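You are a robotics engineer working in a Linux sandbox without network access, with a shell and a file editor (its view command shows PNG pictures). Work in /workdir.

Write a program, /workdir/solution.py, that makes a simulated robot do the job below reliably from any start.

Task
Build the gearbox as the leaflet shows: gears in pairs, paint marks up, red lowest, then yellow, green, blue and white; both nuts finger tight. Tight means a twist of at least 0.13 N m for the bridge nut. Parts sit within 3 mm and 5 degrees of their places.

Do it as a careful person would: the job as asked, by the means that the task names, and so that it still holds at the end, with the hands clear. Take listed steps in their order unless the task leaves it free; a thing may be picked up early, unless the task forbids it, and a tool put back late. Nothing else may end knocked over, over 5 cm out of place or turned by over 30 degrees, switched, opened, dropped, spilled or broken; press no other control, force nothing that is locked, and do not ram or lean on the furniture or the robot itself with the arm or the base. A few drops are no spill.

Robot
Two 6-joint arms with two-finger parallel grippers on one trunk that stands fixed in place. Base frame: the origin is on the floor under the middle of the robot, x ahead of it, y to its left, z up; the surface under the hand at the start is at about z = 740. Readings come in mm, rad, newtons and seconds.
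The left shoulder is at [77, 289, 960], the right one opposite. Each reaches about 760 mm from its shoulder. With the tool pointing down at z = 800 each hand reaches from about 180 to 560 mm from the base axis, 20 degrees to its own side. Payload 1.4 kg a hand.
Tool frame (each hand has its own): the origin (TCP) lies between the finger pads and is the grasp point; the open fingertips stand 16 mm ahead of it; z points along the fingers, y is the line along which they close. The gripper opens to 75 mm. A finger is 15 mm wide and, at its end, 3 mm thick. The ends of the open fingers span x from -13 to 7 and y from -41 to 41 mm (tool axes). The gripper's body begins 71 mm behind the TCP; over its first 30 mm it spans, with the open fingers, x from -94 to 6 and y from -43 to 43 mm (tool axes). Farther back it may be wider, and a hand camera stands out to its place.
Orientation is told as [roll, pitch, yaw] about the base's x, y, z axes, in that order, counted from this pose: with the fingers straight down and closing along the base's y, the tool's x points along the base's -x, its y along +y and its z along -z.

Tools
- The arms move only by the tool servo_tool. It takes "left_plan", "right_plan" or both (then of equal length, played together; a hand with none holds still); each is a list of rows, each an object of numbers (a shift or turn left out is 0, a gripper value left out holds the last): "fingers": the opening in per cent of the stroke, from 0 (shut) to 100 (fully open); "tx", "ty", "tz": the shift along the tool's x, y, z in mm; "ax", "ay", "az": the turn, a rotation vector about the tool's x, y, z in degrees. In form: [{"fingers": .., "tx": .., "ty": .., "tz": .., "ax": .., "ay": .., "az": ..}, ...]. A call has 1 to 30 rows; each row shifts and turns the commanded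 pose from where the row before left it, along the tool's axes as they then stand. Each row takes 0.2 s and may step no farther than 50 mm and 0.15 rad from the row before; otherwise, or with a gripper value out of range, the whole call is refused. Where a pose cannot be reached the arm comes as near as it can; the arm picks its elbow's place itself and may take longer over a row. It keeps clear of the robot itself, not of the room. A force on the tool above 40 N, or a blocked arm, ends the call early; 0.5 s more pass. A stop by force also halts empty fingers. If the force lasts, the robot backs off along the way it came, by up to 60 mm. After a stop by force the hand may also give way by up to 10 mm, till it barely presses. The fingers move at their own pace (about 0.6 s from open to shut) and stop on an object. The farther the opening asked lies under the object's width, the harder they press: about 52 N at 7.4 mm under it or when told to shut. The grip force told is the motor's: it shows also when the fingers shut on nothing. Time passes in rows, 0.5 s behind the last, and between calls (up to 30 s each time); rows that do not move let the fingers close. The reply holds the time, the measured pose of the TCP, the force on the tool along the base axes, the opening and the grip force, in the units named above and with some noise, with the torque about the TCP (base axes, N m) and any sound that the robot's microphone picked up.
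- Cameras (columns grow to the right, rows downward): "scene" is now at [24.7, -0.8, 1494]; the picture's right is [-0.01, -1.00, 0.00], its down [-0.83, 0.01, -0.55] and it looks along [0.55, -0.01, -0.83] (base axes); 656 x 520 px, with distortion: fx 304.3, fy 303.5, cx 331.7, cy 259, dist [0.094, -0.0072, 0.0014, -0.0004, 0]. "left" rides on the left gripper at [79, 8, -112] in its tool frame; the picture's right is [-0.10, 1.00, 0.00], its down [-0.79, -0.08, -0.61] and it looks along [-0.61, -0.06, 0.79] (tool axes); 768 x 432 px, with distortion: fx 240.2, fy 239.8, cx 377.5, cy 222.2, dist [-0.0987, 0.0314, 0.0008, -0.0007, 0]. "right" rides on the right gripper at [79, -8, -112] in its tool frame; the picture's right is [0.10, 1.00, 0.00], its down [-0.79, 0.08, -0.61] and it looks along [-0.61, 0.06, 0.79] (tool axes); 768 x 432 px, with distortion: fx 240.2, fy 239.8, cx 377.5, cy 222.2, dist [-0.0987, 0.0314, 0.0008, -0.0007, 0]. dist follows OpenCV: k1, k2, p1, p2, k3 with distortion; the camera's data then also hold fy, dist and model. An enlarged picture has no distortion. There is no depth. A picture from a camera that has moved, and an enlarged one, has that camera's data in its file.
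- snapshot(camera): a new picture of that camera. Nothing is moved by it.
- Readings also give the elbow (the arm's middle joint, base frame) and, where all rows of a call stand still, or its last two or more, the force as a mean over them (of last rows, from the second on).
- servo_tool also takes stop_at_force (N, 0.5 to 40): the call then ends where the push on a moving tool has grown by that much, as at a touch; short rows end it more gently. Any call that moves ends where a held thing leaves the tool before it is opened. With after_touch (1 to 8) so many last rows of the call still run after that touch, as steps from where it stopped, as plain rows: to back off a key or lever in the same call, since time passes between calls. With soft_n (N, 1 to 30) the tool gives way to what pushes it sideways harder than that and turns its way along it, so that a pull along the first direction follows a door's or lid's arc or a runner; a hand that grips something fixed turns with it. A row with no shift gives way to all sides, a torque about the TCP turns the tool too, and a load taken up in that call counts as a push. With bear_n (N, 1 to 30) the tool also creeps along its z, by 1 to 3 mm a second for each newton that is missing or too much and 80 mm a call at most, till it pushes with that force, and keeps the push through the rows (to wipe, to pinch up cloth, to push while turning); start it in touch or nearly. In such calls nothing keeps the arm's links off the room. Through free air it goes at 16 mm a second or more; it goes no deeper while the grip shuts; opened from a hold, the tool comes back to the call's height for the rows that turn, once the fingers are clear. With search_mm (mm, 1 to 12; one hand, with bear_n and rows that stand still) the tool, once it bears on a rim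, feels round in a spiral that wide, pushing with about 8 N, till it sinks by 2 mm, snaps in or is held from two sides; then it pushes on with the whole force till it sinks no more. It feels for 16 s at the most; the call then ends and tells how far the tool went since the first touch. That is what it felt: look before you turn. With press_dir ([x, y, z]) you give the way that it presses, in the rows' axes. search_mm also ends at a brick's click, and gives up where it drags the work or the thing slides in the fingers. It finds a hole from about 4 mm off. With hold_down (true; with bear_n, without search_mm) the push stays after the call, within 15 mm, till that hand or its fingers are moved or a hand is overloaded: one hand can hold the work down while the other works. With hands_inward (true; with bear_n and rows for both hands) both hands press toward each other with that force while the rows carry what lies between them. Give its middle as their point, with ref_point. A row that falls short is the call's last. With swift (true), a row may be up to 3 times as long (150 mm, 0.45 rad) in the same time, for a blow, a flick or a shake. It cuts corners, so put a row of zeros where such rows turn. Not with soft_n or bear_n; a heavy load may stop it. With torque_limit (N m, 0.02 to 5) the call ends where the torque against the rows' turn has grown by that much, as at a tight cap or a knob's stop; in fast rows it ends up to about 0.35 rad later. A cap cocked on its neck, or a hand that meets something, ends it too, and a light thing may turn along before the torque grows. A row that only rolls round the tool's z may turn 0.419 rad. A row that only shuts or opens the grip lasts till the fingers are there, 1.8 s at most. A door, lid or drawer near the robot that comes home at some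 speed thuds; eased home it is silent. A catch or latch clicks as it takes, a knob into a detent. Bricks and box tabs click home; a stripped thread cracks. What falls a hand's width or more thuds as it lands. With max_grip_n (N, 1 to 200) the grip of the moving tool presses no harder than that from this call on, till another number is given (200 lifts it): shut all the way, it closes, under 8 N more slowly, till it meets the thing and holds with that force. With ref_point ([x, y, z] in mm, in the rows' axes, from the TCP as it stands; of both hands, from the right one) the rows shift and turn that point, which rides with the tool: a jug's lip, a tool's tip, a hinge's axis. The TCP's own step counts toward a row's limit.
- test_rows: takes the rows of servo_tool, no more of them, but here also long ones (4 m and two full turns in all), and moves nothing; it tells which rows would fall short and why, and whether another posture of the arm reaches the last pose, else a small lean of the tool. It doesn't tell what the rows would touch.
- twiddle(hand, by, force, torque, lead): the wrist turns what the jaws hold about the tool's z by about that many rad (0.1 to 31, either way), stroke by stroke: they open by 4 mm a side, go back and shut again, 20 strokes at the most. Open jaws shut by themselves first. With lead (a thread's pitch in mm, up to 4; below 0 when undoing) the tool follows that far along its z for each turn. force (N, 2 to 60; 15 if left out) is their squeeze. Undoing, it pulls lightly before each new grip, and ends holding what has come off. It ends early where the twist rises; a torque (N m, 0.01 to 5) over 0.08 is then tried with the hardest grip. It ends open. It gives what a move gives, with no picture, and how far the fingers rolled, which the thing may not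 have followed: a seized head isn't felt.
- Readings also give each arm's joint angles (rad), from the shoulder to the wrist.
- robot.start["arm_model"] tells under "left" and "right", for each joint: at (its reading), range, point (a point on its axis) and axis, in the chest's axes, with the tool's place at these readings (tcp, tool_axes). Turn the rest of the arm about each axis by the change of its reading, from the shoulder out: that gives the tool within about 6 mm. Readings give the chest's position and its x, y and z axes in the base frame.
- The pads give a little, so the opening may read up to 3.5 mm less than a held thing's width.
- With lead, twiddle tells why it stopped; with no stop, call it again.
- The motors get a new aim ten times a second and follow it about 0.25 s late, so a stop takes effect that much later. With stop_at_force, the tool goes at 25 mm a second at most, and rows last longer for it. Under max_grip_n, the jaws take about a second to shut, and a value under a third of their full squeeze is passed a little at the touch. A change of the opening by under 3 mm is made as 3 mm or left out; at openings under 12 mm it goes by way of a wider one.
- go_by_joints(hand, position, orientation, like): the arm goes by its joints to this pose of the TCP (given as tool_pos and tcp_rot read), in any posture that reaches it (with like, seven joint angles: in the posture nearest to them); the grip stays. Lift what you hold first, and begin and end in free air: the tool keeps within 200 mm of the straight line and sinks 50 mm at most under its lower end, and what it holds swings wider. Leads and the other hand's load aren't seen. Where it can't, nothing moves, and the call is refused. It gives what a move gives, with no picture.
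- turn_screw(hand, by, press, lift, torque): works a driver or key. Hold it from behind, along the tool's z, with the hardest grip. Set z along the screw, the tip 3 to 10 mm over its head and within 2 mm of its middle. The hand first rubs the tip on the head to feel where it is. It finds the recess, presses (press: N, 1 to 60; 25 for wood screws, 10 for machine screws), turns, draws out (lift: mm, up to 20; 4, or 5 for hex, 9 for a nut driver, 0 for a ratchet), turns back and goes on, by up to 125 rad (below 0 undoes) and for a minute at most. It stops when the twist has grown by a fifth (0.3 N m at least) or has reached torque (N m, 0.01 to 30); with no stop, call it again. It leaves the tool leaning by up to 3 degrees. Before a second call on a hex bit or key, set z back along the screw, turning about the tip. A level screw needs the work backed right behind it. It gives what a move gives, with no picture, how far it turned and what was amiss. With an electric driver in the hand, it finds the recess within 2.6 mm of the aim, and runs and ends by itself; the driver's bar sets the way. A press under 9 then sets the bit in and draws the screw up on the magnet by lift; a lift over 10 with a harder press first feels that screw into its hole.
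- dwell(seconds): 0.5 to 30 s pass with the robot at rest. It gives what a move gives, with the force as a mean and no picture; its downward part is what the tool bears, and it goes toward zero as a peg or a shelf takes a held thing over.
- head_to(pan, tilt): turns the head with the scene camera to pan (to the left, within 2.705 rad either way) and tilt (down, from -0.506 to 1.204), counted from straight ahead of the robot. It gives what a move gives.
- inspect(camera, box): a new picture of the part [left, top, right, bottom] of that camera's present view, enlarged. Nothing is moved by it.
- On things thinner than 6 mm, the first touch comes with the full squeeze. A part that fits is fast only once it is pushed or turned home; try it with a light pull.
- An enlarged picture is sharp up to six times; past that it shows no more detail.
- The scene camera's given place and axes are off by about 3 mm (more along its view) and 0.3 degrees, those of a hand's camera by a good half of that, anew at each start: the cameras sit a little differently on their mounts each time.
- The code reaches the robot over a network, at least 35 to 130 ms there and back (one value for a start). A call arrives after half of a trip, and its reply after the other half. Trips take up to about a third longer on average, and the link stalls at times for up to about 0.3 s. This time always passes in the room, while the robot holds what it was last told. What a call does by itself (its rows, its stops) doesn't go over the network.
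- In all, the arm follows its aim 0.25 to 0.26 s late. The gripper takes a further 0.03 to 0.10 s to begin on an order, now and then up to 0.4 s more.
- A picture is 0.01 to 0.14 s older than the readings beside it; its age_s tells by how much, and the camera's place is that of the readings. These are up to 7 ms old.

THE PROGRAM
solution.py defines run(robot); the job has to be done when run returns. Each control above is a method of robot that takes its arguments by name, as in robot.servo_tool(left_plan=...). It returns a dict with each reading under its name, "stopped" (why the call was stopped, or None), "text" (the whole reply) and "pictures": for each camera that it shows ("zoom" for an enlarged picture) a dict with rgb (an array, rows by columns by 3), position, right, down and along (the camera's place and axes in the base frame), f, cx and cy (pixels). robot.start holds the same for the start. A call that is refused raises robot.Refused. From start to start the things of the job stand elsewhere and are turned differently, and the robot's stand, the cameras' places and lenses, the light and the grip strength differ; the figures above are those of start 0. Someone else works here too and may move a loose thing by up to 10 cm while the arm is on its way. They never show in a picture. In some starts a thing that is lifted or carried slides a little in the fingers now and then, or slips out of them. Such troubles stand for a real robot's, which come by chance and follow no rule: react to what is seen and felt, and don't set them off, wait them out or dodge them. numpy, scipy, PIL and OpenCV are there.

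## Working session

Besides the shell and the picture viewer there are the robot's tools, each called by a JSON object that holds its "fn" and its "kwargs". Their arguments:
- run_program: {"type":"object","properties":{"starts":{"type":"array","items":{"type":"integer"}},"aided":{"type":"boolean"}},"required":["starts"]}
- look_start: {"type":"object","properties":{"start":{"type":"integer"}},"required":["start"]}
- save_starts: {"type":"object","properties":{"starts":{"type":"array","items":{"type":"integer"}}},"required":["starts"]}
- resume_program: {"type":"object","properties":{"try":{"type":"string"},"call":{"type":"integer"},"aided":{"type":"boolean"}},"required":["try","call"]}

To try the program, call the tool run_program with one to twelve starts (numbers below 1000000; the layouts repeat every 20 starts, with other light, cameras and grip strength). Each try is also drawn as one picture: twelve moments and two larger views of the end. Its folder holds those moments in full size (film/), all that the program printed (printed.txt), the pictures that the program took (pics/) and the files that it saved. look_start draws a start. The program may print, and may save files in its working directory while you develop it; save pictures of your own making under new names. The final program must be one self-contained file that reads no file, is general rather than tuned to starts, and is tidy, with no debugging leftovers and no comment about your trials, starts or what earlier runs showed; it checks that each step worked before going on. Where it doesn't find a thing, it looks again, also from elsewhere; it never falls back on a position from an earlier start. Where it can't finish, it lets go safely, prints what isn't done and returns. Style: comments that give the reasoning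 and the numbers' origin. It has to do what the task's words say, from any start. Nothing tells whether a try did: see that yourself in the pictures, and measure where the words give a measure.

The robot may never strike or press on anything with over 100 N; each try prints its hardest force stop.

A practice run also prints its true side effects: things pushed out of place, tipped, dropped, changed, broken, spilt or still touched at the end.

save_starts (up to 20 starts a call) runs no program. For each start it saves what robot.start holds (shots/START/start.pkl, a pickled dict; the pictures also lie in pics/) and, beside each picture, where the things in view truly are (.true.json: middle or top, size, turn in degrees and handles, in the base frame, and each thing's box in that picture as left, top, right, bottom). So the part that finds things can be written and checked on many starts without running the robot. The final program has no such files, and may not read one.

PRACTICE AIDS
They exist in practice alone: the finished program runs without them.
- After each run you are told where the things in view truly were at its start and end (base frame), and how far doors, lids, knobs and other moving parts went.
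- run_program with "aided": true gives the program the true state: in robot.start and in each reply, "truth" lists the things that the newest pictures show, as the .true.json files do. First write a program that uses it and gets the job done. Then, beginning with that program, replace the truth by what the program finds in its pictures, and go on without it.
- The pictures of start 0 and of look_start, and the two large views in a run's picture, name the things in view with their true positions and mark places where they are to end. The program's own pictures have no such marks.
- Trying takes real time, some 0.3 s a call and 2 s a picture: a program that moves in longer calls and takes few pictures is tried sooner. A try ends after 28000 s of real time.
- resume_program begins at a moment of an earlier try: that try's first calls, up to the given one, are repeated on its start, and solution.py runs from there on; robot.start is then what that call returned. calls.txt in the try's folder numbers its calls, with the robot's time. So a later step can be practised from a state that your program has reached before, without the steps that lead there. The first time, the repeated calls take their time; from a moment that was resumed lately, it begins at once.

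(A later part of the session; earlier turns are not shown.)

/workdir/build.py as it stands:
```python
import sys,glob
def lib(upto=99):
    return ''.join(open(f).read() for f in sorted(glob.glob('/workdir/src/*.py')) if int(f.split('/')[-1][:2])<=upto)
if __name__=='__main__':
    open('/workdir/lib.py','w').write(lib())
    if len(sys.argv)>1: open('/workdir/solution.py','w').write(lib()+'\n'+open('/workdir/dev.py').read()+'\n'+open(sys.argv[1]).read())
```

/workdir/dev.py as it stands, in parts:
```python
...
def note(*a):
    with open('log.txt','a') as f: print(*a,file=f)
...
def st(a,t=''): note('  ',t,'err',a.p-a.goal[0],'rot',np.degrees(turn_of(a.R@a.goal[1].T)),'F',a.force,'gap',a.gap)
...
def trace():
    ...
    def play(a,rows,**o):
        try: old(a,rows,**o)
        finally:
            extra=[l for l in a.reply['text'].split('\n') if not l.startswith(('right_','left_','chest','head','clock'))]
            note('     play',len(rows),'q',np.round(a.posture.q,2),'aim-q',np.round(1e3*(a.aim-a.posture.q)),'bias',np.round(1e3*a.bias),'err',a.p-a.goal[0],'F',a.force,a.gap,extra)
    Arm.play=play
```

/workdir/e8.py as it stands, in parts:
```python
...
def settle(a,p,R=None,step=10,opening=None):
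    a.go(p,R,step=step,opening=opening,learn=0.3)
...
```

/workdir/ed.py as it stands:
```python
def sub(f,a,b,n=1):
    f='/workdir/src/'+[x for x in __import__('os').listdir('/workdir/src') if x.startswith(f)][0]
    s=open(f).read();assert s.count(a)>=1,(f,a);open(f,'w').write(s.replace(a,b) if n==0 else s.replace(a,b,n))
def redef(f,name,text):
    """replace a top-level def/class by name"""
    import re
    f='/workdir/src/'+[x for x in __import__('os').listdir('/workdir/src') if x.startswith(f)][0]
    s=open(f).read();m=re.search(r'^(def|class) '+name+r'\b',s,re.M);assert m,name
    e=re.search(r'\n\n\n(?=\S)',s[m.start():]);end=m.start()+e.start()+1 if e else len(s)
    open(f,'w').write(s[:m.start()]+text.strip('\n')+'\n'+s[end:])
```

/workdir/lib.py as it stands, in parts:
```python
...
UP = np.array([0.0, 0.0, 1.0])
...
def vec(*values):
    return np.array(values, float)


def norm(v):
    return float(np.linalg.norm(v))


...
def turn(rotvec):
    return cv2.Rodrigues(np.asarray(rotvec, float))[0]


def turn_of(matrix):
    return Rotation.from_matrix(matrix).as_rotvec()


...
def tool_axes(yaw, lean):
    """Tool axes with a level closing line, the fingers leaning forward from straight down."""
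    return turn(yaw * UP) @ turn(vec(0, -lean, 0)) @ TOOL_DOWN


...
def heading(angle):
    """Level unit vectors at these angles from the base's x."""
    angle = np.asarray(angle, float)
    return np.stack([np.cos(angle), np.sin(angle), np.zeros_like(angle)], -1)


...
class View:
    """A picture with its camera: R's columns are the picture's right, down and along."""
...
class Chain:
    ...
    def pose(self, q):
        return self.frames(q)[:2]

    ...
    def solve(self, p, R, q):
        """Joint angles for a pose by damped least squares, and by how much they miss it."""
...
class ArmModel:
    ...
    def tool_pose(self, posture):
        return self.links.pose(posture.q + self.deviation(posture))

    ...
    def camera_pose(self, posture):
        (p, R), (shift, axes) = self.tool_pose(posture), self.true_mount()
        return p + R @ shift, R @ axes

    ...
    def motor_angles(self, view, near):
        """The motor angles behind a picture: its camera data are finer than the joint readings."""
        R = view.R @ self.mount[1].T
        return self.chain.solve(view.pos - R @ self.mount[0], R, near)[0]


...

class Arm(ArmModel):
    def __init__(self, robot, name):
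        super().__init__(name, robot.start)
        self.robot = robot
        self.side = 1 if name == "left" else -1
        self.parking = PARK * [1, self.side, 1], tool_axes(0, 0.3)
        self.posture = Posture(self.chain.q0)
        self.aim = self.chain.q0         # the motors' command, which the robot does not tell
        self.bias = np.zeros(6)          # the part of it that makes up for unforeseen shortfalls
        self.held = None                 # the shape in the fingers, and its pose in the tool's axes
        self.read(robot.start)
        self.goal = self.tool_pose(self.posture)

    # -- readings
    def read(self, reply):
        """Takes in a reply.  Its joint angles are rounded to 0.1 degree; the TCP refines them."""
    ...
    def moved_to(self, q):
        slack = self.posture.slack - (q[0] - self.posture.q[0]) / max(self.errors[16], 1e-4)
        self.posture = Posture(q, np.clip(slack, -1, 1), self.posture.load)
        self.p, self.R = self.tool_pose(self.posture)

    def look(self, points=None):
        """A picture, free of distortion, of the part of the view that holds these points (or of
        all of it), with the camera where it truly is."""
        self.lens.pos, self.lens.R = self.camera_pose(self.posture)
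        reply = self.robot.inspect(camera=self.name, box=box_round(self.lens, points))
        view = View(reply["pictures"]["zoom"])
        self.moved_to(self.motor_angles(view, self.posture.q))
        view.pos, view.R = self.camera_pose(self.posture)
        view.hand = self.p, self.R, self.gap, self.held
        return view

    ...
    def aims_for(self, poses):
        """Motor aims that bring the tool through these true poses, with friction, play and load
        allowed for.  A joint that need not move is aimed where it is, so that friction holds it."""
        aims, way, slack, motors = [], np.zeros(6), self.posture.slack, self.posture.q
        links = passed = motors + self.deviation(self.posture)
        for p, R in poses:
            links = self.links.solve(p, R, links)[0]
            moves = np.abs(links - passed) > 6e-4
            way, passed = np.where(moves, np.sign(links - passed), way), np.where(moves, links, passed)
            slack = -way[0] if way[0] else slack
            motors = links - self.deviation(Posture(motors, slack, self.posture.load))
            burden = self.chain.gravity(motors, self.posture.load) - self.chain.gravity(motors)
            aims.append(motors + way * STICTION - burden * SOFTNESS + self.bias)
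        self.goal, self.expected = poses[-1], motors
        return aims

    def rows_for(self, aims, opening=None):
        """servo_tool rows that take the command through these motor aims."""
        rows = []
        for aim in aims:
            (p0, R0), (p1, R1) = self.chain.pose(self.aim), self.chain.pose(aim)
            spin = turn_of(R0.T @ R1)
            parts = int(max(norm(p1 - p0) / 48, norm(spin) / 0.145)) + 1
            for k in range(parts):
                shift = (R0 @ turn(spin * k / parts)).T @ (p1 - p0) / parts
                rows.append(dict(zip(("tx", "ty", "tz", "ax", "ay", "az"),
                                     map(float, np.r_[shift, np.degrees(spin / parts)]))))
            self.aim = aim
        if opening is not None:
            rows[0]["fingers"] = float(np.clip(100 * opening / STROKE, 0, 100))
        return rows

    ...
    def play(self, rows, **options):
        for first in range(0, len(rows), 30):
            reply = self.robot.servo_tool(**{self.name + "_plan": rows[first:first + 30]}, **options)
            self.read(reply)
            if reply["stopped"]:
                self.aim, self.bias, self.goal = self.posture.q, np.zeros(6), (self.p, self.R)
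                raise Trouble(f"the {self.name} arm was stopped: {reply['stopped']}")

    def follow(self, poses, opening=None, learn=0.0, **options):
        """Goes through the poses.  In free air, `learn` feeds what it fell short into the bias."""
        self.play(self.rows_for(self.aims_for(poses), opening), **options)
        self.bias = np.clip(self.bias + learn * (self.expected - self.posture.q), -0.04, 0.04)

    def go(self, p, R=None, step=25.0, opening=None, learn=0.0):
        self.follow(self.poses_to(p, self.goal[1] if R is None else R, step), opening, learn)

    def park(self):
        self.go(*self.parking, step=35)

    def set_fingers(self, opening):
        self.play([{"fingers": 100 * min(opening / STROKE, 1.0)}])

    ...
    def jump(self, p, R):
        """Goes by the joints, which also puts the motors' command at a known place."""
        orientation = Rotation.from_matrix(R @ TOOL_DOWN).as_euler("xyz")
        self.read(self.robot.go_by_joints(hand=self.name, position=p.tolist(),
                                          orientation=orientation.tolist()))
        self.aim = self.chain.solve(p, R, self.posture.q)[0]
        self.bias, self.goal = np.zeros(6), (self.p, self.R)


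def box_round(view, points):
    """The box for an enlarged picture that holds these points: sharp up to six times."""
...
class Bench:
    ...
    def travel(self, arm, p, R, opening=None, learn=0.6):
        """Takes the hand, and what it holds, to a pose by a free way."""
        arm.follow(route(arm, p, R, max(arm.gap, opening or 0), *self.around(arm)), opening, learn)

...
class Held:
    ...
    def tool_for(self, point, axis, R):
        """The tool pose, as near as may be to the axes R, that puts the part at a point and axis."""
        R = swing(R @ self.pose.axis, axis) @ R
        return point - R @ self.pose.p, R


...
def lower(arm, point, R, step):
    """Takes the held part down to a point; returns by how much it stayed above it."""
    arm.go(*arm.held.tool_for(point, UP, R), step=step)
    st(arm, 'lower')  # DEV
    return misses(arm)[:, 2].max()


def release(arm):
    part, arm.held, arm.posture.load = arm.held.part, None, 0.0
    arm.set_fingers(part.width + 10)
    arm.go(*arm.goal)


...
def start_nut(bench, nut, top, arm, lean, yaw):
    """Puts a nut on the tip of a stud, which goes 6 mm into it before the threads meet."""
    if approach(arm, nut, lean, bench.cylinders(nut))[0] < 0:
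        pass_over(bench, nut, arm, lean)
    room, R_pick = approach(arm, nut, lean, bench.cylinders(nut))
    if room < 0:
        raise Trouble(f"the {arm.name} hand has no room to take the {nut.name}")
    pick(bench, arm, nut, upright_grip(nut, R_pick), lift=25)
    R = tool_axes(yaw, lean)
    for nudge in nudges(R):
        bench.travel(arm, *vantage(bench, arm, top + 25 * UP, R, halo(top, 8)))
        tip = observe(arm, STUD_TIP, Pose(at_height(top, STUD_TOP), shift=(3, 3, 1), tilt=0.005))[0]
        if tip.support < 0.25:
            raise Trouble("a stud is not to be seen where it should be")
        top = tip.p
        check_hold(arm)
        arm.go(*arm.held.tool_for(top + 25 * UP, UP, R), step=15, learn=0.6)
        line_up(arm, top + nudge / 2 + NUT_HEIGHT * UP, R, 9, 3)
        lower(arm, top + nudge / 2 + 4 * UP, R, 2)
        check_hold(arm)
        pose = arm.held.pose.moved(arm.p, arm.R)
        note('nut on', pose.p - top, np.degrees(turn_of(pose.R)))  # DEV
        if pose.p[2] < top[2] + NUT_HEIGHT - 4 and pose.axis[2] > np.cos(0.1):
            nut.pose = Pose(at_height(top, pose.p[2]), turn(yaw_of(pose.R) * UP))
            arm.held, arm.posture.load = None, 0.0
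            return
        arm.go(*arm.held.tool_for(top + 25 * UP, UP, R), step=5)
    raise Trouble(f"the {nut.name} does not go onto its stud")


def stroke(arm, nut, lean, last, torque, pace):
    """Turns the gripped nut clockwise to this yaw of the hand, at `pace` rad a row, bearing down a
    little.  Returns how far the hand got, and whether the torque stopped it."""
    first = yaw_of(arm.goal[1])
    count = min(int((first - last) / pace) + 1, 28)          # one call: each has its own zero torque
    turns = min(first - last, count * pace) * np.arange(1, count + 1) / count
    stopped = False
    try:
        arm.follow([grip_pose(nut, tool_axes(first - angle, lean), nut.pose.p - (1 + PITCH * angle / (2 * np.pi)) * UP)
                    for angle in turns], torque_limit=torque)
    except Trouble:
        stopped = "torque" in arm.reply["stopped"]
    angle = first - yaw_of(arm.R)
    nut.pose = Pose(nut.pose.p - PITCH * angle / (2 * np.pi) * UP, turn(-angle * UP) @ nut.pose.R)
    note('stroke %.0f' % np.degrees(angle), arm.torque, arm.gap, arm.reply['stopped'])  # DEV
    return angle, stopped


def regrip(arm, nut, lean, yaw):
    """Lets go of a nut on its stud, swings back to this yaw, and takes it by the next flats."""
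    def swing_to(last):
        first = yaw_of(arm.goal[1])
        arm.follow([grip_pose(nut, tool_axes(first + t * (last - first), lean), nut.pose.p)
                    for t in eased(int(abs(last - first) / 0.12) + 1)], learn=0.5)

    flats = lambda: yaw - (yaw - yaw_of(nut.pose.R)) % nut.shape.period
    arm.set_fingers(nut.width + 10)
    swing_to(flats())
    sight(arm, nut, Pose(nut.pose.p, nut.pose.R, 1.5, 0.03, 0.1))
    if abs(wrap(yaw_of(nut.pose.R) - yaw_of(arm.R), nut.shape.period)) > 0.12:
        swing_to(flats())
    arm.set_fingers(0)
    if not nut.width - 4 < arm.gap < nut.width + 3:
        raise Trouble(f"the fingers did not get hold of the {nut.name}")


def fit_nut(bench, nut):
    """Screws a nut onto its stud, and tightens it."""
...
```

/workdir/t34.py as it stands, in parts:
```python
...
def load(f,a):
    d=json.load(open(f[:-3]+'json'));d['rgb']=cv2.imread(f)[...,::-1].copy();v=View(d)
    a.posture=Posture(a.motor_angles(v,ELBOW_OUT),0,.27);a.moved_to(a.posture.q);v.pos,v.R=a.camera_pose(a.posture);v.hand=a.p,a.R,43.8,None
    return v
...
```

{"fn": "resume_program", "kwargs": {"try": "029_start29", "call": 619}}

```text
start 29: the program ran to its end; ended at 1294 s after 63 calls; force stops 0; side effects: none; picture: runs/034_start29/film.png
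truly, at the start (base frame, mm): thin gear shaft middle [590.0, 225.0, 829.0], turned -90.0 degrees; small thrust collar middle [360.0, 65.0, 756.0], turned -90.0 degrees; red marked bright gear middle [495.0, 240.0, 761.0], turned -90.0 degrees; yellow marked bright gear middle [375.0, 150.0, 761.0], turned -90.0 degrees; green marked bright gear middle [585.0, 150.0, 761.0], turned -90.0 degrees; blue marked bright gear middle [485.0, 160.0, 761.0], turned -90.0 degrees; white marked bright gear middle [390.0, 250.0, 761.0], turned -90.0 degrees; small shaft sleeve middle [355.0, 0.0, 758.0], turned -90.0 degrees; thick gear shaft middle [590.0, -295.0, 829.0], turned -90.0 degrees; large thrust collar middle [360.0, -125.0, 756.0], turned -90.0 degrees; red marked dark gear middle [375.0, -225.0, 761.0], turned -90.0 degrees; yellow marked dark gear middle [510.0, -355.0, 761.0], turned -90.0 degrees; green marked dark gear middle [490.0, -235.0, 761.0], turned -90.0 degrees; blue marked dark gear middle [395.0, -345.0, 761.0], turned -90.0 degrees; white marked dark gear middle [587.0, -210.0, 761.0], turned -90.0 degrees; large shaft sleeve middle [355.0, -60.0, 758.0], turned -90.0 degrees
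truly, at the end (base frame, mm): thin gear shaft middle [475.0, 8.0, 834.0], turned -119.0 degrees; red marked bright gear middle [475.0, 8.0, 799.0], turned -116.0 degrees; yellow marked bright gear middle [475.0, 8.0, 818.0], turned -114.0 degrees; green marked bright gear middle [475.0, 8.0, 837.0], turned -124.0 degrees; blue marked bright gear middle [476.0, 8.0, 856.0], turned -122.0 degrees; white marked bright gear middle [476.0, 7.0, 875.0], turned -103.0 degrees; thick gear shaft middle [475.0, -54.0, 834.0], turned -59.0 degrees; red marked dark gear middle [475.0, -54.0, 799.0], turned -44.0 degrees; yellow marked dark gear middle [475.0, -54.0, 818.0], turned -9.0 degrees; green marked dark gear middle [476.0, -54.0, 837.0], turned -25.0 degrees; blue marked dark gear middle [476.0, -54.0, 856.0], turned -22.0 degrees; white marked dark gear middle [475.0, -54.0, 875.0], turned -26.0 degrees; large shaft sleeve middle [475.0, -54.0, 891.0], turned -170.0 degrees; bearing bridge middle [476.0, -30.0, 904.0], turned -90.0 degrees; bridge nut middle [475.0, 70.0, 917.0], turned -83.0 degrees; bridge nut middle [445.0, 315.0, 758.0], turned -90.0 degrees
```

```bash
cd /workdir; cat $(ls -d runs/* | tail -1)/log.txt
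```

```text
start [-571.88 -301.94 -818.83] [-0.01 -0.56  0.02]
again [-572.66 -302.4  -818.46] [ 0.12 -0.74 -0.12]
az 0.004 [-571.4  -303.   -817.86] [ 0.15 -0.3  -0.79]
az 0.024 [-571.14 -302.66 -817.35] [ 0.16 -0.24 -1.6 ]
az 0.04 [-570.11 -302.52 -817.49] [ 0.08  0.14 -1.72]
az 0.14 [-571.97 -302.72 -816.96] [ 0.09 -0.32 -1.64]
az 0.07 [-571.72 -302.58 -816.66] [ 0.08 -0.23 -1.48]
ty 0.1 [-571.78 -302.44 -816.73] [ 0.13 -0.22 -1.67]
ty 0.14 [-571.85 -305.13 -816.35] [ 0.1  -0.35 -2.17]
ty 0.3 [-571.57 -305.14 -816.82] [ 0.01 -0.18 -2.03]
```

```bash
cd /workdir; for s in 27 28 29; do echo -- $s; awk '/== first nut/{f=1} f' runs/029_start$s/log.txt | grep -B5 -A3 -E "^nut on" | grep -E "obs|nut on|line_up|lower" | cut -c1-110; done | head -90
```

```text
-- 27
line_up 0.4 at 9
   lower err [-0.27 -0.55  7.82] rot [-0.57 -0.66  0.04] F [ 3.8 -5.1  4.3] gap 16.0
  obs 127 0.87 [475.7   73.25 937.49] d [-0.52  0.69  0.41] [-0.74 -0.49 27.83] t 722
nut on [-0.67  0.04 12.27] [-0.74 -0.49 27.83]
  obs 128 0.71 [476.05  72.69 925.24] d [-0.32 -0.52 -0.76] [-0.09  0.01 -0.  ] t 725
  obs 129 0.85 [479.59  63.46 950.84] d [-0.26 -0.11  0.1 ] [-0.32 -0.04 27.89] t 725
line_up 0.5 at 8
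   lower err [-0.55 -0.19  2.43] rot [-0.41 -0.39 -0.08] F [ 4.6 -4.4  2.5] gap 16.0
  obs 130 0.88 [475.38  72.79 932.08] d [-0.2   0.38  0.4 ] [-0.39  0.08 27.7 ] t 730
nut on [-0.67  0.1   6.85] [-0.39  0.08 27.7 ]
  obs 131 0.91 [475.23  72.34 931.67] d [-0.82 -0.35  0.08] [ -0.35  -0.22 -91.6 ] t 745
line_up 0.4 at 7
   lower err [-0.15 -0.36  3.82] rot [ 0.   -0.22 -0.33] F [8.  1.8 3.4] gap 16.0
  obs 158 0.86 [ 475.81 -127.    933.2 ] d [ 0.34  0.05 -0.01] [   0.34    0.04 -100.37] t 1076
nut on [ 0.22 -0.32  7.81] [   0.34    0.04 -100.37]
  obs 159 0.86 [ 475.62 -126.98  932.22] d [ 0.03 -0.3  -0.48] [  0.18  -0.22 140.43] t 1092
-- 28
line_up 0.3 at 6
   lower err [-0.44 -0.76  6.37] rot [-0.53 -0.27  0.11] F [ 2.3 -2.2  1.9] gap 16.1
  obs 122 0.82 [484.88  75.33 935.35] d [-0.06  0.4   0.01] [-0.66 -0.08 25.49] t 693
nut on [-0.46 -0.44 10.37] [-0.66 -0.08 25.49]
  obs 123 0.67 [485.31  75.3  925.24] d [-0.02 -0.47 -0.76] [ 0.03  0.04 -0.  ] t 696
  obs 124 0.76 [482.74  76.41 960.19] d [ 0. -0. -0.] [-0.08 -0.02 25.37] t 696
line_up 0.4 at 9
   lower err [ 0.04 -0.35  8.25] rot [-0.44 -0.61 -0.09] F [ 3.9 -4.9  3.9] gap 16.1
  obs 125 0.79 [485.27  75.13 937.4 ] d [-0.18  0.26 -0.1 ] [-0.6  -0.5  25.33] t 700
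nut on [-0.04 -0.17 12.16] [-0.6  -0.5  25.33]
  obs 126 0.69 [484.45  75.01 925.2 ] d [-0.86 -0.29 -0.8 ] [0.06 0.06 0.  ] t 703
  obs 127 0.74 [485.26  75.56 960.26] d [ 0.03 -0.14 -0.41] [-0.33 -0.19 25.41] t 703
line_up 0.3 at 8
   lower err [ 1.14 -0.07  2.91] rot [-0.06 -0.4  -0.11] F [ 5.7 -4.3  3.8] gap 16.1
  obs 128 0.79 [484.84  74.6  932.18] d [0.09 0.11 0.06] [-0.25  0.18 25.13] t 708
nut on [ 0.39 -0.41  6.98] [-0.25  0.18 25.13]
  obs 129 0.85 [484.48  74.71 931.35] d [ 0.03 -0.3  -0.33] [ -0.29   0.   -94.21] t 722
line_up 0.4 at 7
   lower err [-0.05 -1.09  3.51] rot [-0.02 -0.63 -0.18] F [0.1 0.2 0.9] gap 15.9
  obs 156 0.81 [ 485.45 -125.16  933.58] d [0.07 0.01 0.18] [   0.15   -0.11 -102.88] t 1058
nut on [ 0.11 -1.09  7.69] [   0.15   -0.11 -102.88]
  obs 157 0.83 [ 485.59 -124.61  933.26] d [ 0.25 -0.54  0.18] [  0.57   0.04 137.9 ] t 1072
-- 29
line_up 0.2 at 9
   lower err [-0.81 -0.57  3.86] rot [-0.07 -0.42 -0.07] F [ 6.4 -4.4  2.8] gap 15.8
  obs 126 0.79 [475.99  70.   933.39] d [-0.49 -0.09 -0.28] [-0.22  0.05 25.37] t 706
nut on [-1.24 -0.66  7.59] [-0.22  0.05 25.37]
  obs 127 0.85 [475.97  70.56 932.49] d [-1.25 -0.1  -0.4 ] [ -0.09   0.02 -93.74] t 720
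line_up 0.6 at 9
   lower err [-0.07 -0.61  3.91] rot [-0.22  0.19  0.05] F [7.3 2.8 3.8] gap 15.8
  obs 154 0.83 [ 476.34 -129.05  933.65] d [-0.08 -0.24  0.08] [ -0.06   0.3  -99.75] t 1038
nut on [-0.17 -0.87  7.99] [ -0.06   0.3  -99.75]
  obs 155 0.81 [ 475.84 -128.39  933.14] d [-0.67 -0.21 -0.02] [  0.54  -0.01 141.23] t 1052
```

```bash
cd /workdir; grep -n -B3 -A2 TROUBLE runs/01[89]*/log.txt runs/020*/log.txt | cut -c1-190; for s in 27 28 29; do grep -h "^held" runs/029_start$s/log.txt | python3 -c "
import sys,re,numpy as np
for l in sys.stdin:
    v=[np.array(x.split(),float) for x in re.findall(r'\[(.*?)\]',l)]
    if np.linalg.norm(v[0])>1.6 or np.linalg.norm(v[1])>2.5: print($s,l.strip())"; done
```

```text
runs/018_start2/log.txt-30-== thick shaft 35.901478276
runs/018_start2/log.txt-31-  obs 22 0.69 [ 594.82 -296.92  906.6 ] d [-0.22  1.79 -0.42] [-0.33  0.25  0.  ] t 157
runs/018_start2/log.txt-32-   at err [1.25 0.21 3.1 ] rot [ 0.01 -0.34  0.03] F [9.  0.3 1.8] gap 38.0
runs/018_start2/log.txt:33:TROUBLE the right arm was stopped: stopped in row 6 (right hand): the held thing left the tool; the commanded pose is now the measured one
--
runs/019_start2/log.txt-94-   lower err [-0.18 -0.12 -0.64] rot [-0.04 -0.02 -0.03] F [ 5.8 -3.3  0.1] gap 28.7
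runs/019_start2/log.txt-95-   lower err [-0.33 -0.1   3.98] rot [-0.28 -0.47 -0.12] F [ 0.1 -0.6  1.6] gap 28.7
runs/019_start2/log.txt-96-  obs 41 0.17 [479.19   5.1  808.65] d [-1.63  0.43 -0.33] [-0.02  0.02  0.  ] t 269
runs/019_start2/log.txt:97:TROUBLE the red bright gear is not to be seen where it should be
--
runs/019_start3/log.txt-56-   lower err [1.   0.03 2.08] rot [-0.12  0.07  0.02] F [ 0.8  0.3 -1.9] gap 21.6
runs/019_start3/log.txt-57-   lower err [0.93 0.22 1.79] rot [-0.06  0.1  -0.04] F [ 1.9  1.  -2. ] gap 21.6
runs/019_start3/log.txt-58-  obs 26 0.57 [475.09 -54.63 911.35] d [ 0.23 -1.47 -0.26] [0.12 0.26 0.  ] t 183
runs/019_start3/log.txt:59:TROUBLE the right hand finds no free way
--
runs/019_start4/log.txt-62-   lower err [0.99 0.12 4.27] rot [-0.02 -0.25  0.11] F [5.5 3.1 2.7] gap 21.4
runs/019_start4/log.txt-63-   lower err [11.28  7.21 18.42] rot [ 2.01 -3.11  0.1 ] F [2.3 2.1 4.3] gap 21.4
runs/019_start4/log.txt-64-  obs 28 0.11 [472.19 -50.28 781.51] d [-4.22  7.49  0.01] [-0.06  0.19 -0.  ] t 191
runs/019_start4/log.txt:65:TROUBLE the large bearing is not to be seen where it should be
runs/019_start4/log.txt-66-at [480.86 -56.84 956.76] from [ 594.82 -298.29  907.94] gap 21.4
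--
runs/019_start6/log.txt-68-   lower err [-0.16 -0.08 -1.56] rot [-0.07 -0.02 -0.03] F [ 6.2 -3.7  1.1] gap 31.7
runs/019_start6/log.txt-69-   lower err [ 0.14 -0.5   2.86] rot [-0.25 -0.36 -0.06] F [-1.6  1.8  0.2] gap 31.7
runs/019_start6/log.txt-70-  obs 31 0.21 [465.93   5.96 790.54] d [-1.58 -0.01  0.44] [0.01 0.01 0.  ] t 206
runs/019_start6/log.txt:71:TROUBLE the small collar is not to be seen where it should be
runs/019_start6/log.txt-72-== small collar 45.703088922
runs/019_start6/log.txt-73-  obs 32 0.19 [583.45 221.97 759.08] d [-8.25 -2.64 -0.88] [-0.01 -0.04  0.  ] t 218
runs/019_start6/log.txt:74:TROUBLE the small collar is not where it was
runs/019_start6/log.txt-75-== small collar 47.531638397
runs/019_start6/log.txt-76-  obs 33 0.18 [583.13 221.8  759.42] d [-8.53 -2.79 -0.53] [ 0.02 -0.    0.  ] t 230
runs/019_start6/log.txt:77:TROUBLE the small collar is not where it was
runs/019_start6/log.txt-78-== large collar 49.377988645
runs/019_start6/log.txt-79-  obs 34 0.66 [ 352.19 -127.66  760.07] d [ 0.28 -0.22  0.08] [-0.11  0.41  0.  ] t 242
--
runs/019_start6/log.txt-126-   lower err [-0.35  0.82  1.32] rot [ 0.06 -0.13  0.06] F [ 8.2 -4.4  1.9] gap 28.8
runs/019_start6/log.txt-127-   lower err [-1.38 -0.97  5.89] rot [-0.35 -0.23 -0.18] F [0.8 0.7 1.6] gap 28.8
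runs/019_start6/log.txt-128-  obs 53 0.12 [467.4    5.95 828.12] d [-0.92  0.39  0.03] [-0.06 -0.02  0.  ] t 346
runs/019_start6/log.txt:129:TROUBLE the yellow bright gear is not to be seen where it should be
--
runs/020_start4/log.txt-126-== yellow bright gear 49.040143421
runs/020_start4/log.txt-127-plan left 4.9 lean 0.45 yaws [-0.44 -0.11]
runs/020_start4/log.txt-128-  obs 53 0.11 [367.68 143.55 771.86] d [-10.61  -3.37  -0.64] [0.02 0.07 0.  ] t 324
runs/020_start4/log.txt:129:TROUBLE the yellow bright gear is not where it was
runs/020_start4/log.txt-130-== yellow bright gear 50.920965374
runs/020_start4/log.txt-131-plan left 4.9 lean 0.45 yaws [-0.65 -0.11]
--
runs/020_start4/log.txt-172-held yellow dark gear [ 0.01 -0.01 -0.03] [ 0.01  0.3  -0.  ] gap 34.2
runs/020_start4/log.txt-173-line_up 0.5 at 30
runs/020_start4/log.txt-174-   lower err [ 0.27  0.31 17.43] rot [ 0.84 -1.4   0.04] F [6.6 5.2 4.7] gap 34.2
runs/020_start4/log.txt:175:TROUBLE the yellow dark gear does not go onto its shaft
runs/020_start4/log.txt-176-at [487.63 -54.37 982.  ] from [ 509.95 -359.69  769.84] gap 34.2
27 held white bright gear [-0.9   0.52  1.89] [ 0.19  0.03 -0.05] gap 29.2
27 held bridge [-4.76  0.24  5.53] [ 0.03 -0.4   0.39] gap 43.5
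28 held bridge [-4.9  -0.04  5.45] [ 0.31 -0.01  0.75] gap 43.7
29 held thin shaft [-1.41 -0.63  1.25] [ 0.14  0.24 -0.09] gap 16.2
29 held bridge [-4.57 -0.49  5.34] [ 0.94 -0.42  0.21] gap 43.6
```

```bash
cd /workdir; cat > p3.py <<'E'
from ed import *
sub('27','''        self.aim = self.chain.q0         # the motors' command, which the robot does not tell
        self.bias = np.zeros(6)          # the part of it that makes up for unforeseen shortfalls
        self.held = None                 # the shape in the fingers, and its pose in the tool's axes
        self.read(robot.start)
        self.goal = self.tool_pose(self.posture)
''','''        self.bias = np.zeros(6)          # added to the motors' aims, against unforeseen shortfalls
        self.held = None
        self.read(robot.start)
        # The pose that the robot was last sent to, which it does not tell, and the true pose meant.
        self.command, self.goal = self.chain.pose(self.posture.q), (self.p, self.R)
''')
sub('27','''        self.lens.pos, self.lens.R = self.camera_pose(self.posture)
        reply = self.robot.inspect(camera=self.name, box=box_round(self.lens, points))
        view = View(reply["pictures"]["zoom"])
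        self.moved_to(self.motor_angles(view, self.posture.q))
''','''        for _ in range(4):
            before, (self.lens.pos, self.lens.R) = self.p, self.camera_pose(self.posture)
            reply = self.robot.inspect(camera=self.name, box=box_round(self.lens, points))
            view = View(reply["pictures"]["zoom"])
            self.moved_to(self.motor_angles(view, self.posture.q))
            if norm(self.p - before) < 0.7:
                break
            note('still moving', self.p - before)  # DEV
            self.wait(0.5)               # a picture from a hand that still swings is of no use
''')
sub('27','''        self.goal, self.expected = poses[-1], motors
        return aims
''','''        self.goal, self.expected = poses[-1], motors
        return paced(self.posture.q, aims)
''')
sub('27','''        """servo_tool rows that take the command through these motor aims."""
        rows = []
        for aim in aims:
            (p0, R0), (p1, R1) = self.chain.pose(self.aim), self.chain.pose(aim)
            spin = turn_of(R0.T @ R1)
            parts = int(max(norm(p1 - p0) / 48, norm(spin) / 0.145)) + 1
            for k in range(parts):
                shift = (R0 @ turn(spin * k / parts)).T @ (p1 - p0) / parts
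                rows.append(dict(zip(("tx", "ty", "tz", "ax", "ay", "az"),
                                     map(float, np.r_[shift, np.degrees(spin / parts)]))))
            self.aim = aim
''','''        """servo_tool rows that take the command through these motor aims.  The robot rounds a row to
        0.1 mm and 0.01 degrees, so each row makes up for the rounding of the one before."""
        rows, (p, R) = [], self.command
        for to, axes in map(self.chain.pose, aims):
            for left in range(int(max(norm(to - p) / 48, norm(turn_of(R.T @ axes)) / 0.145)) + 1, 0, -1):
                shift = np.round(R.T @ (to - p) / left, 1)
                spin = np.round(np.degrees(turn_of(R.T @ axes)) / left, 2)
                rows.append(dict(zip(("tx", "ty", "tz", "ax", "ay", "az"), map(float, (*shift, *spin)))))
                p, R = p + R @ shift, R @ turn(np.radians(spin))
        self.command = p, R
''')
sub('27','''                self.aim, self.bias, self.goal = self.posture.q, np.zeros(6), (self.p, self.R)
''','''                self.command, self.goal = self.chain.pose(self.posture.q), (self.p, self.R)
''')
sub('27','''        self.aim = self.chain.solve(p, R, self.posture.q)[0]
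        self.bias, self.goal = np.zeros(6), (self.p, self.R)
''','''        self.command, self.goal, self.bias = (p, R), (self.p, self.R), np.zeros(6)
''')
sub('27','''    def park(self):''','''    def settle(self, tolerance):
        """Goes at the last goal again, a few times at most, till the TCP is that near to it."""
        for _ in range(4):
            if norm(self.p - self.goal[0]) < tolerance:
                break
            note('settle', self.p - self.goal[0])  # DEV
            self.go(*self.goal, learn=0.6)

    def wait(self, seconds):
        self.read(self.robot.dwell(seconds=seconds))

    def park(self):''')
sub('27','''class Arm(ArmModel):''','''def paced(first, aims):
    """The aims with more put between them, so that none of the four joints that carry the hand turns
    fast, least of all near the end, where the soft arm would swing on."""
    path = np.array([first, *aims])
    steps = np.abs(np.diff(path[:, :4], axis=0)).max(1)
    counts = (steps / np.minimum(0.12, 0.04 + 0.4 * (steps.sum() - steps.cumsum()))).astype(int) + 1
    return [aim for a, b, count in zip(path, path[1:], counts) for aim in np.linspace(a, b, count + 1)[1:]]


class Arm(ArmModel):''')
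sub('65','''def release(arm):''','''def feel(arm, point, R, radius):
    """Presses the held part toward a point while it goes round a spiral, so that it finds its way in."""
    t = np.linspace(0, 1, 24)
    offsets = radius * np.sqrt(t)[:, None] * heading(6 * np.pi * t)
    arm.follow([arm.held.tool_for(point + offset, UP, R) for offset in (*offsets, offsets[0])])
    st(arm, 'feel')  # DEV


def release(arm):''')
sub('75','''        lower(arm, top + nudge / 2 + 4 * UP, R, 2)
''','''        if lower(arm, top + nudge / 2 + 4 * UP, R, 2) > 4.5:
            feel(arm, top + nudge / 2 + 3 * UP, R, 2)
''')
sub('75','''        swing_to(flats())
    arm.set_fingers(0)''','''        swing_to(flats())
    arm.settle(2)
    arm.set_fingers(0)''')
sub('75','''count = min(int((first - last) / pace) + 1, 28) ''','''count = min(int((first - last) / pace) + 1, 26) ''')
E
python3 p3.py; cat >> dev.py <<'E'
_restore=restore
def restore(path,robot=None):
    b=_restore(path,robot)
    for a in getattr(b,'arms',()):
        if not hasattr(a,'command'): a.command=a.chain.pose(a.aim)
    return b
E
sed -i "s/'aim-q',np.round(1e3\*(a.aim-a.posture.q)),//" dev.py
cat > e23.py <<'E'
def run(robot):
    b=restore('/workdir/runs/029_start29/cp993.pkl',robot)
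    b.arms[1].jump(*b.arms[1].parking);trace()
    fit_nut(b,b.kit.nuts[1])
E
python3 build.py e23.py
```

```text
(no output)
```

{"fn": "resume_program", "kwargs": {"try": "029_start29", "call": 619}}

```text
start 29: the program ran to its end; ended at 1322 s after 151 calls; force stops 0; side effects: none; picture: runs/035_start29/film.png
truly, at the start (base frame, mm): thin gear shaft middle [590.0, 225.0, 829.0], turned -90.0 degrees; small thrust collar middle [360.0, 65.0, 756.0], turned -90.0 degrees; red marked bright gear middle [495.0, 240.0, 761.0], turned -90.0 degrees; yellow marked bright gear middle [375.0, 150.0, 761.0], turned -90.0 degrees; green marked bright gear middle [585.0, 150.0, 761.0], turned -90.0 degrees; blue marked bright gear middle [485.0, 160.0, 761.0], turned -90.0 degrees; white marked bright gear middle [390.0, 250.0, 761.0], turned -90.0 degrees; small shaft sleeve middle [355.0, 0.0, 758.0], turned -90.0 degrees; thick gear shaft middle [590.0, -295.0, 829.0], turned -90.0 degrees; large thrust collar middle [360.0, -125.0, 756.0], turned -90.0 degrees; red marked dark gear middle [375.0, -225.0, 761.0], turned -90.0 degrees; yellow marked dark gear middle [510.0, -355.0, 761.0], turned -90.0 degrees; green marked dark gear middle [490.0, -235.0, 761.0], turned -90.0 degrees; blue marked dark gear middle [395.0, -345.0, 761.0], turned -90.0 degrees; white marked dark gear middle [587.0, -210.0, 761.0], turned -90.0 degrees; large shaft sleeve middle [355.0, -60.0, 758.0], turned -90.0 degrees
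truly, at the end (base frame, mm): thin gear shaft middle [475.0, 8.0, 834.0], turned -120.0 degrees; red marked bright gear middle [475.0, 8.0, 799.0], turned -116.0 degrees; yellow marked bright gear middle [475.0, 8.0, 818.0], turned -114.0 degrees; green marked bright gear middle [475.0, 8.0, 837.0], turned -124.0 degrees; blue marked bright gear middle [476.0, 8.0, 856.0], turned -122.0 degrees; white marked bright gear middle [475.0, 7.0, 875.0], turned -103.0 degrees; thick gear shaft middle [475.0, -54.0, 834.0], turned -59.0 degrees; red marked dark gear middle [475.0, -54.0, 799.0], turned -44.0 degrees; yellow marked dark gear middle [475.0, -54.0, 818.0], turned -9.0 degrees; green marked dark gear middle [476.0, -54.0, 837.0], turned -25.0 degrees; blue marked dark gear middle [475.0, -54.0, 856.0], turned -22.0 degrees; white marked dark gear middle [475.0, -54.0, 875.0], turned -26.0 degrees; large shaft sleeve middle [475.0, -54.0, 891.0], turned -171.0 degrees; bearing bridge middle [475.0, -29.0, 904.0], turned -90.0 degrees; bridge nut middle [475.0, 70.0, 917.0], turned -83.0 degrees; bridge nut middle [474.0, -130.0, 917.0], turned 152.0 degrees
```

```bash
cd /workdir; L=$(ls -d runs/* | tail -1)/log.txt; grep -vE "^  obs|play|^stroke 1[12][0-9]|^nut \[" $L | cut -c1-150; grep -E "play 2[0-9]" $L | sed 's/\["right joints.*//' | cut -c1-150 | awk 'NR%4==0'; tail -12 $L | grep -v play | cut -c1-150
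```

```text
plan right 0.15 [ 0.   45.84]
plan left 10.5 lean 0.15 yaws [ 0.03 -1.32]
   at err [-1.07 -0.37 -1.61] rot [-0.05  0.42 -0.2 ] F [-0.9 -1.2  1.2] gap 32.8
held second nut [-0.2  -0.81 -0.15] [-0.14  0.15 -0.12] gap 15.8
still moving [ 0.79 -0.32 -0.48]
still moving [ 0.84 -0.37 -0.46]
still moving [ 0.86 -0.38 -0.54]
still moving [ 0.83 -0.32 -0.54]
held second nut [0.01 0.05 0.06] [-0.03  0.02 -0.13] gap 15.8
   lower err [ 1.3  -1.65  1.96] rot [0.03 0.01 0.03] F [ 0.4 -0.2  1.1] gap 15.8
   lower err [ 0.42 -0.8   3.28] rot [-0.22 -0.18  0.04] F [0.5 0.9 2.7] gap 15.8
   at err [0.76 0.47 0.94] rot [-0.01  0.    0.17] F [1.2 0.2 1.4] gap 32.8
held second nut [ 0.38 -0.75 -0.06] [ 0.49 -0.42  0.08] gap 15.8
vantage [10. 10.  0.]
held second nut [ 0.21 -0.02 -0.44] [ 0.15 -0.01  0.09] gap 15.8
line_up 0.2 at 7
   lower err [ 0.03 -0.45  3.72] rot [-0.01 -0.27 -0.09] F [8.  2.9 4.8] gap 15.8
held second nut [ 0.05 -0.04 -0.03] [-0.34 -0.12  0.19] gap 15.8
nut on [-0.38 -0.48  7.88] [   0.12    0.15 -100.45]
still moving [-0.05  0.7  -0.23]
still moving [-0.95  0.25 -0.16]
settle [-2.38  0.16 -1.32]
still moving [-0.69 -0.23 -0.24]
settle [-2.07 -0.71 -0.9 ]
settle [-1.31 -0.44  1.48]
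still moving [-0.6   0.63 -0.18]
stroke 12 [-0.04  0.05 -0.1 ] 15.8 stopped in row 3 (right hand): the torque grew by the amount asked; the commanded pose is now the measured one
stroke 8 [-0.01 -0.02 -0.06] 15.8 stopped in row 8 (right hand): the torque grew by the amount asked; the commanded pose is now the measured one
     play 21 q [0.36 0.73 0.96 1.35 1.74 1.08] bias [-0. -5.  5. -3. -1. -0.] err [-0.5  -0.43  1.25] F [5.3 2.7 2.2] 15.8 
     play 22 q [0.37 0.72 0.97 1.34 1.74 1.08] bias [ 1. -5.  2. -2. -2. -3.] err [-0.39 -0.05  0.77] F [7.3 3.1 2.5] 15.8 
     play 22 q [0.37 0.72 0.98 1.34 1.74 1.08] bias [ 2. -4. -1.  2. -2. -4.] err [-1.04  0.15  0.23] F [5.3 2.2 0.9] 15.8 
     play 22 q [0.37 0.72 0.98 1.34 1.73 1.09] bias [ 1. -3. -1. -3. -3. -3.] err [-0.76  0.46  0.32] F [3.9 1.9 0.8] 15.8 
     play 22 q [0.37 0.71 1.   1.32 1.74 1.09] bias [ 1. -6.  3. -3. -3. -2.] err [-0.91 -0.16  1.32] F [5.  3.8 0.2] 15.8 
     play 22 q [0.37 0.72 0.99 1.33 1.73 1.09] bias [ 1. -6. -0.  2. -2. -4.] err [-1.24  0.15  0.97] F [6.5 2.4 1.4] 15.8 
     play 22 q [0.37 0.72 1.   1.32 1.74 1.09] bias [ 1. -3. -2.  0. -3. -1.] err [-0.63 -0.43  0.89] F [7.2 2.8 4.2] 15.8 
     play 22 q [0.37 0.72 1.   1.32 1.73 1.08] bias [-0. -5. -0.  0. -3. -5.] err [-0.86 -0.3  -0.59] F [1.5 0.9 0.3] 15.8 
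     play 22 q [0.36 0.72 1.01 1.31 1.73 1.09] bias [-0. -5.  1.  1. -5. -4.] err [-0.92  0.06  1.03] F [2.8 1.4 1. ] 15.8 
     play 22 q [ 0.43  0.72  1.    1.28  1.49 -0.74] bias [ 1. -4. -3.  2. -5. -6.] err [0. 0. 0.] F [3.8 1.6 1. ] 15.8 
  obs 27 0.80 [ 475.57 -128.86  924.25] d [-0.04 -0.47  0.05] [  -0.48    0.28 -109.99] t 1308
nut [-1.2  -0.53 -1.75] [  -0.48    0.28 -109.99]
stroke 8 [-0.01 -0.02 -0.06] 15.8 stopped in row 8 (right hand): the torque grew by the amount asked; the commanded pose is now the measured one
  obs 28 0.78 [ 475.46 -129.42  924.25] d [-0.11 -0.56  0.03] [  -0.48    0.13 -118.02] t 1314
nut [-1.32 -1.1  -1.75] [  -0.48    0.13 -118.02]
```

```bash
cd /workdir; cat > e24.py <<'E'
def run(robot):
    b=restore('/workdir/runs/029_start29/cp993.pkl',robot)
    for a,poses in zip(b.arms,([((350,0,830),-1.32,.15),((350,0,830),0,.15),((440,300,830),0,.3),((470,70,980),-.9,.4),((470,70,980),.4,.4)],[((350,0,830),1.32,.15),((470,-130,980),1.3,.3),((470,-130,980),-.6,.3)])):
        a.jump(*a.parking)
        for p,yaw,lean in poses:
            b.travel(a,vec(*p),tool_axes(yaw,lean));a.wait(.5);q1=a.posture.q;p1=a.p;r=a.reply
            r2=robot.inspect(camera=a.name,box=[300,100,500,220]);v=View(r2['pictures']['zoom']);q2=a.motor_angles(v,q1)
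            told=np.array(r[a.name+'_tool_pos']);qj=np.array(r[a.name+'_joint angles'])[a.chain.moving]
            note(a.name,p,yaw,'joints-told',a.chain.pose(qj)[0]-told,'read-told',a.chain.pose(q1)[0]-told,'pic-told',a.chain.pose(q2)[0]-told,'dq',1e3*(q2-q1),1e3*(qj-q1),'has',(a.name+'_tool_pos') in r2)
        b.park(a)
    note(r2.keys(),robot.start.keys())
E
python3 build.py e24.py; python3 - <<'E'
import pickle
s=pickle.load(open('/workdir/shots/9/start.pkl','rb'));print(s['arm_model']['left'],s['left_tool_pos'],s['left_tcp_rot'],s['chest position'])
E
```

```text
{'at': [-0.51836, 0.08517, 0.0, 1.701, 1.3542, 1.58371, -0.51662], 'range': [[-2.58309, 3.01942], [-1.53589, 2.05949], [0.0, 0.0], [0.03491, 3.05433], [-1.53589, 1.53589], [0.03491, 3.10669], [-2.05949, 2.05949]], 'point': [[60.0, 300.0, -40.9], [77.4, 309.9, 0.0], [77.4, 309.9, 0.0], [96.9, 321.0, 263.0], [315.9, 445.9, 269.3], [350.3, 465.6, 195.4], [315.8, 446.4, 160.0]], 'axis': [[0.0, 0.0, -1.0], [-0.4955, 0.8686, 0.0], [0.0, 0.0, 0.0], [-0.4955, 0.8686, 0.0], [-0.4955, 0.8686, 0.0], [0.8686, 0.4955, 0.0012], [0.0053, -0.0118, 0.9999]], 'slides': [False, False, False, False, False, False, False], 'tcp': [271.1, 447.9, 29.3], 'tool_axes': [[-1.0, -0.0017, 0.0053], [-0.0017, 0.9999, 0.0118], [-0.0053, 0.0118, -0.9999]]} [271.1, 447.7, 989.1] [0.012, 0.005, 0.002] [0.3, 0.1, 959.8]
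```

{"fn": "resume_program", "kwargs": {"try": "029_start29", "call": 619}}

```text
start 29: the program ran to its end; ended at 1053 s after 28 calls; force stops 0; side effects: none; picture: runs/036_start29/film.png
truly, at the start (base frame, mm): thin gear shaft middle [590.0, 225.0, 829.0], turned -90.0 degrees; small thrust collar middle [360.0, 65.0, 756.0], turned -90.0 degrees; red marked bright gear middle [495.0, 240.0, 761.0], turned -90.0 degrees; yellow marked bright gear middle [375.0, 150.0, 761.0], turned -90.0 degrees; green marked bright gear middle [585.0, 150.0, 761.0], turned -90.0 degrees; blue marked bright gear middle [485.0, 160.0, 761.0], turned -90.0 degrees; white marked bright gear middle [390.0, 250.0, 761.0], turned -90.0 degrees; small shaft sleeve middle [355.0, 0.0, 758.0], turned -90.0 degrees; thick gear shaft middle [590.0, -295.0, 829.0], turned -90.0 degrees; large thrust collar middle [360.0, -125.0, 756.0], turned -90.0 degrees; red marked dark gear middle [375.0, -225.0, 761.0], turned -90.0 degrees; yellow marked dark gear middle [510.0, -355.0, 761.0], turned -90.0 degrees; green marked dark gear middle [490.0, -235.0, 761.0], turned -90.0 degrees; blue marked dark gear middle [395.0, -345.0, 761.0], turned -90.0 degrees; white marked dark gear middle [587.0, -210.0, 761.0], turned -90.0 degrees; large shaft sleeve middle [355.0, -60.0, 758.0], turned -90.0 degrees
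truly, at the end (base frame, mm): thin gear shaft middle [475.0, 8.0, 834.0], turned -119.0 degrees; red marked bright gear middle [475.0, 8.0, 799.0], turned -116.0 degrees; yellow marked bright gear middle [475.0, 8.0, 818.0], turned -114.0 degrees; green marked bright gear middle [475.0, 8.0, 837.0], turned -124.0 degrees; blue marked bright gear middle [476.0, 8.0, 856.0], turned -122.0 degrees; white marked bright gear middle [476.0, 7.0, 875.0], turned -103.0 degrees; thick gear shaft middle [475.0, -54.0, 834.0], turned -59.0 degrees; red marked dark gear middle [475.0, -54.0, 799.0], turned -44.0 degrees; yellow marked dark gear middle [475.0, -54.0, 818.0], turned -9.0 degrees; green marked dark gear middle [476.0, -54.0, 837.0], turned -25.0 degrees; blue marked dark gear middle [476.0, -54.0, 856.0], turned -22.0 degrees; white marked dark gear middle [475.0, -54.0, 875.0], turned -26.0 degrees; large shaft sleeve middle [475.0, -54.0, 891.0], turned -170.0 degrees; bearing bridge middle [476.0, -30.0, 904.0], turned -90.0 degrees; bridge nut middle [475.0, 70.0, 917.0], turned -83.0 degrees; bridge nut middle [445.0, 315.0, 758.0], turned -90.0 degrees
```

```bash
cd /workdir; cat $(ls -d runs/* | tail -1)/log.txt | cut -c1-420
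```

```text
left (350, 0, 830) -1.32 joints-told [-0.07 -0.32  0.07] read-told [-0.01 -0.02 -0.  ] pic-told [ 1.16  0.01 -0.18] dq [-1.48  3.   -4.23  1.29  1.2  -1.68] [ 0.36  0.01 -0.32 -0.36 -0.4   0.68] has False
left (350, 0, 830) 0 joints-told [ 0.14 -0.18  0.19] read-told [ 0.   -0.02  0.01] pic-told [-0.37 -0.18 -0.52] dq [ 1.23  0.71  0.95 -0.91  1.16  1.57] [ 0.11 -0.15 -0.49 -0.05  0.32  0.6 ] has False
left (440, 300, 830) 0 joints-told [-0.27  0.08 -0.12] read-told [-0.01  0.01  0.01] pic-told [-0.32 -0.12 -0.5 ] dq [ 0.38  0.15  2.1  -2.03  0.17  0.44] [-0.14 -0.03  0.43  0.44 -0.01 -0.44] has False
left (470, 70, 980) -0.9 joints-told [ 0.05 -0.02 -0.24] read-told [-0.01 -0.   -0.02] pic-told [ 0.61  0.46 -0.31] dq [-0.83  1.35 -1.   -0.27  1.86 -0.1 ] [ 0.23  0.36  0.24 -0.39  0.78  0.02] has False
left (470, 70, 980) 0.4 joints-told [-0.24  0.1   0.38] read-told [-0.03  0.02  0.  ] pic-told [-0.49 -0.16 -0.32] dq [ 0.98 -1.04  2.91 -0.88  0.57  1.49] [ 0.19 -1.04  0.23  0.59  0.19 -0.32] has False
right (350, 0, 830) 1.32 joints-told [ 0.57 -0.11  0.13] read-told [0.04 0.01 0.  ] pic-told [-0.02  0.24 -0.22] dq [ 0.84 -0.14  1.23 -2.12  0.94  0.01] [-0.94  0.15 -0.75 -0.17  0.45 -0.3 ] has False
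right (470, -130, 980) 1.3 joints-told [-0.22  0.19 -0.19] read-told [0.   0.01 0.  ] pic-told [-0.4   0.27 -0.14] dq [ 1.05 -2.97  5.44 -3.72  0.63  1.32] [0.66 0.29 0.24 0.38 0.24 0.04] has False
right (470, -130, 980) -0.6 joints-told [-0.02  0.06 -0.02] read-told [0.02 0.01 0.01] pic-told [-0.05 -0.03  0.07] dq [-0.55 -1.66  2.54 -1.86 -1.42 -0.29] [ 0.08  0.16 -0.15  0.16 -0.16 -0.09] has False
dict_keys(['stopped', 'text', '3.44 times; it has an f, cx and cy of its own', 'pictures']) dict_keys(['stopped', 'text', 'clock', 'left_tool_pos', 'left_tcp_rot', 'left_ft_force', 'left_mean force', 'left_torque', 'left_finger_gap', 'left_gripper_force', 'left_joint angles', 'left_elbow', 'right_tool_pos', 'right_tcp_rot', 'right_ft_force', 'right_mean force', 'right_torque', 'right_finger_gap', 'right_gripper_force
```

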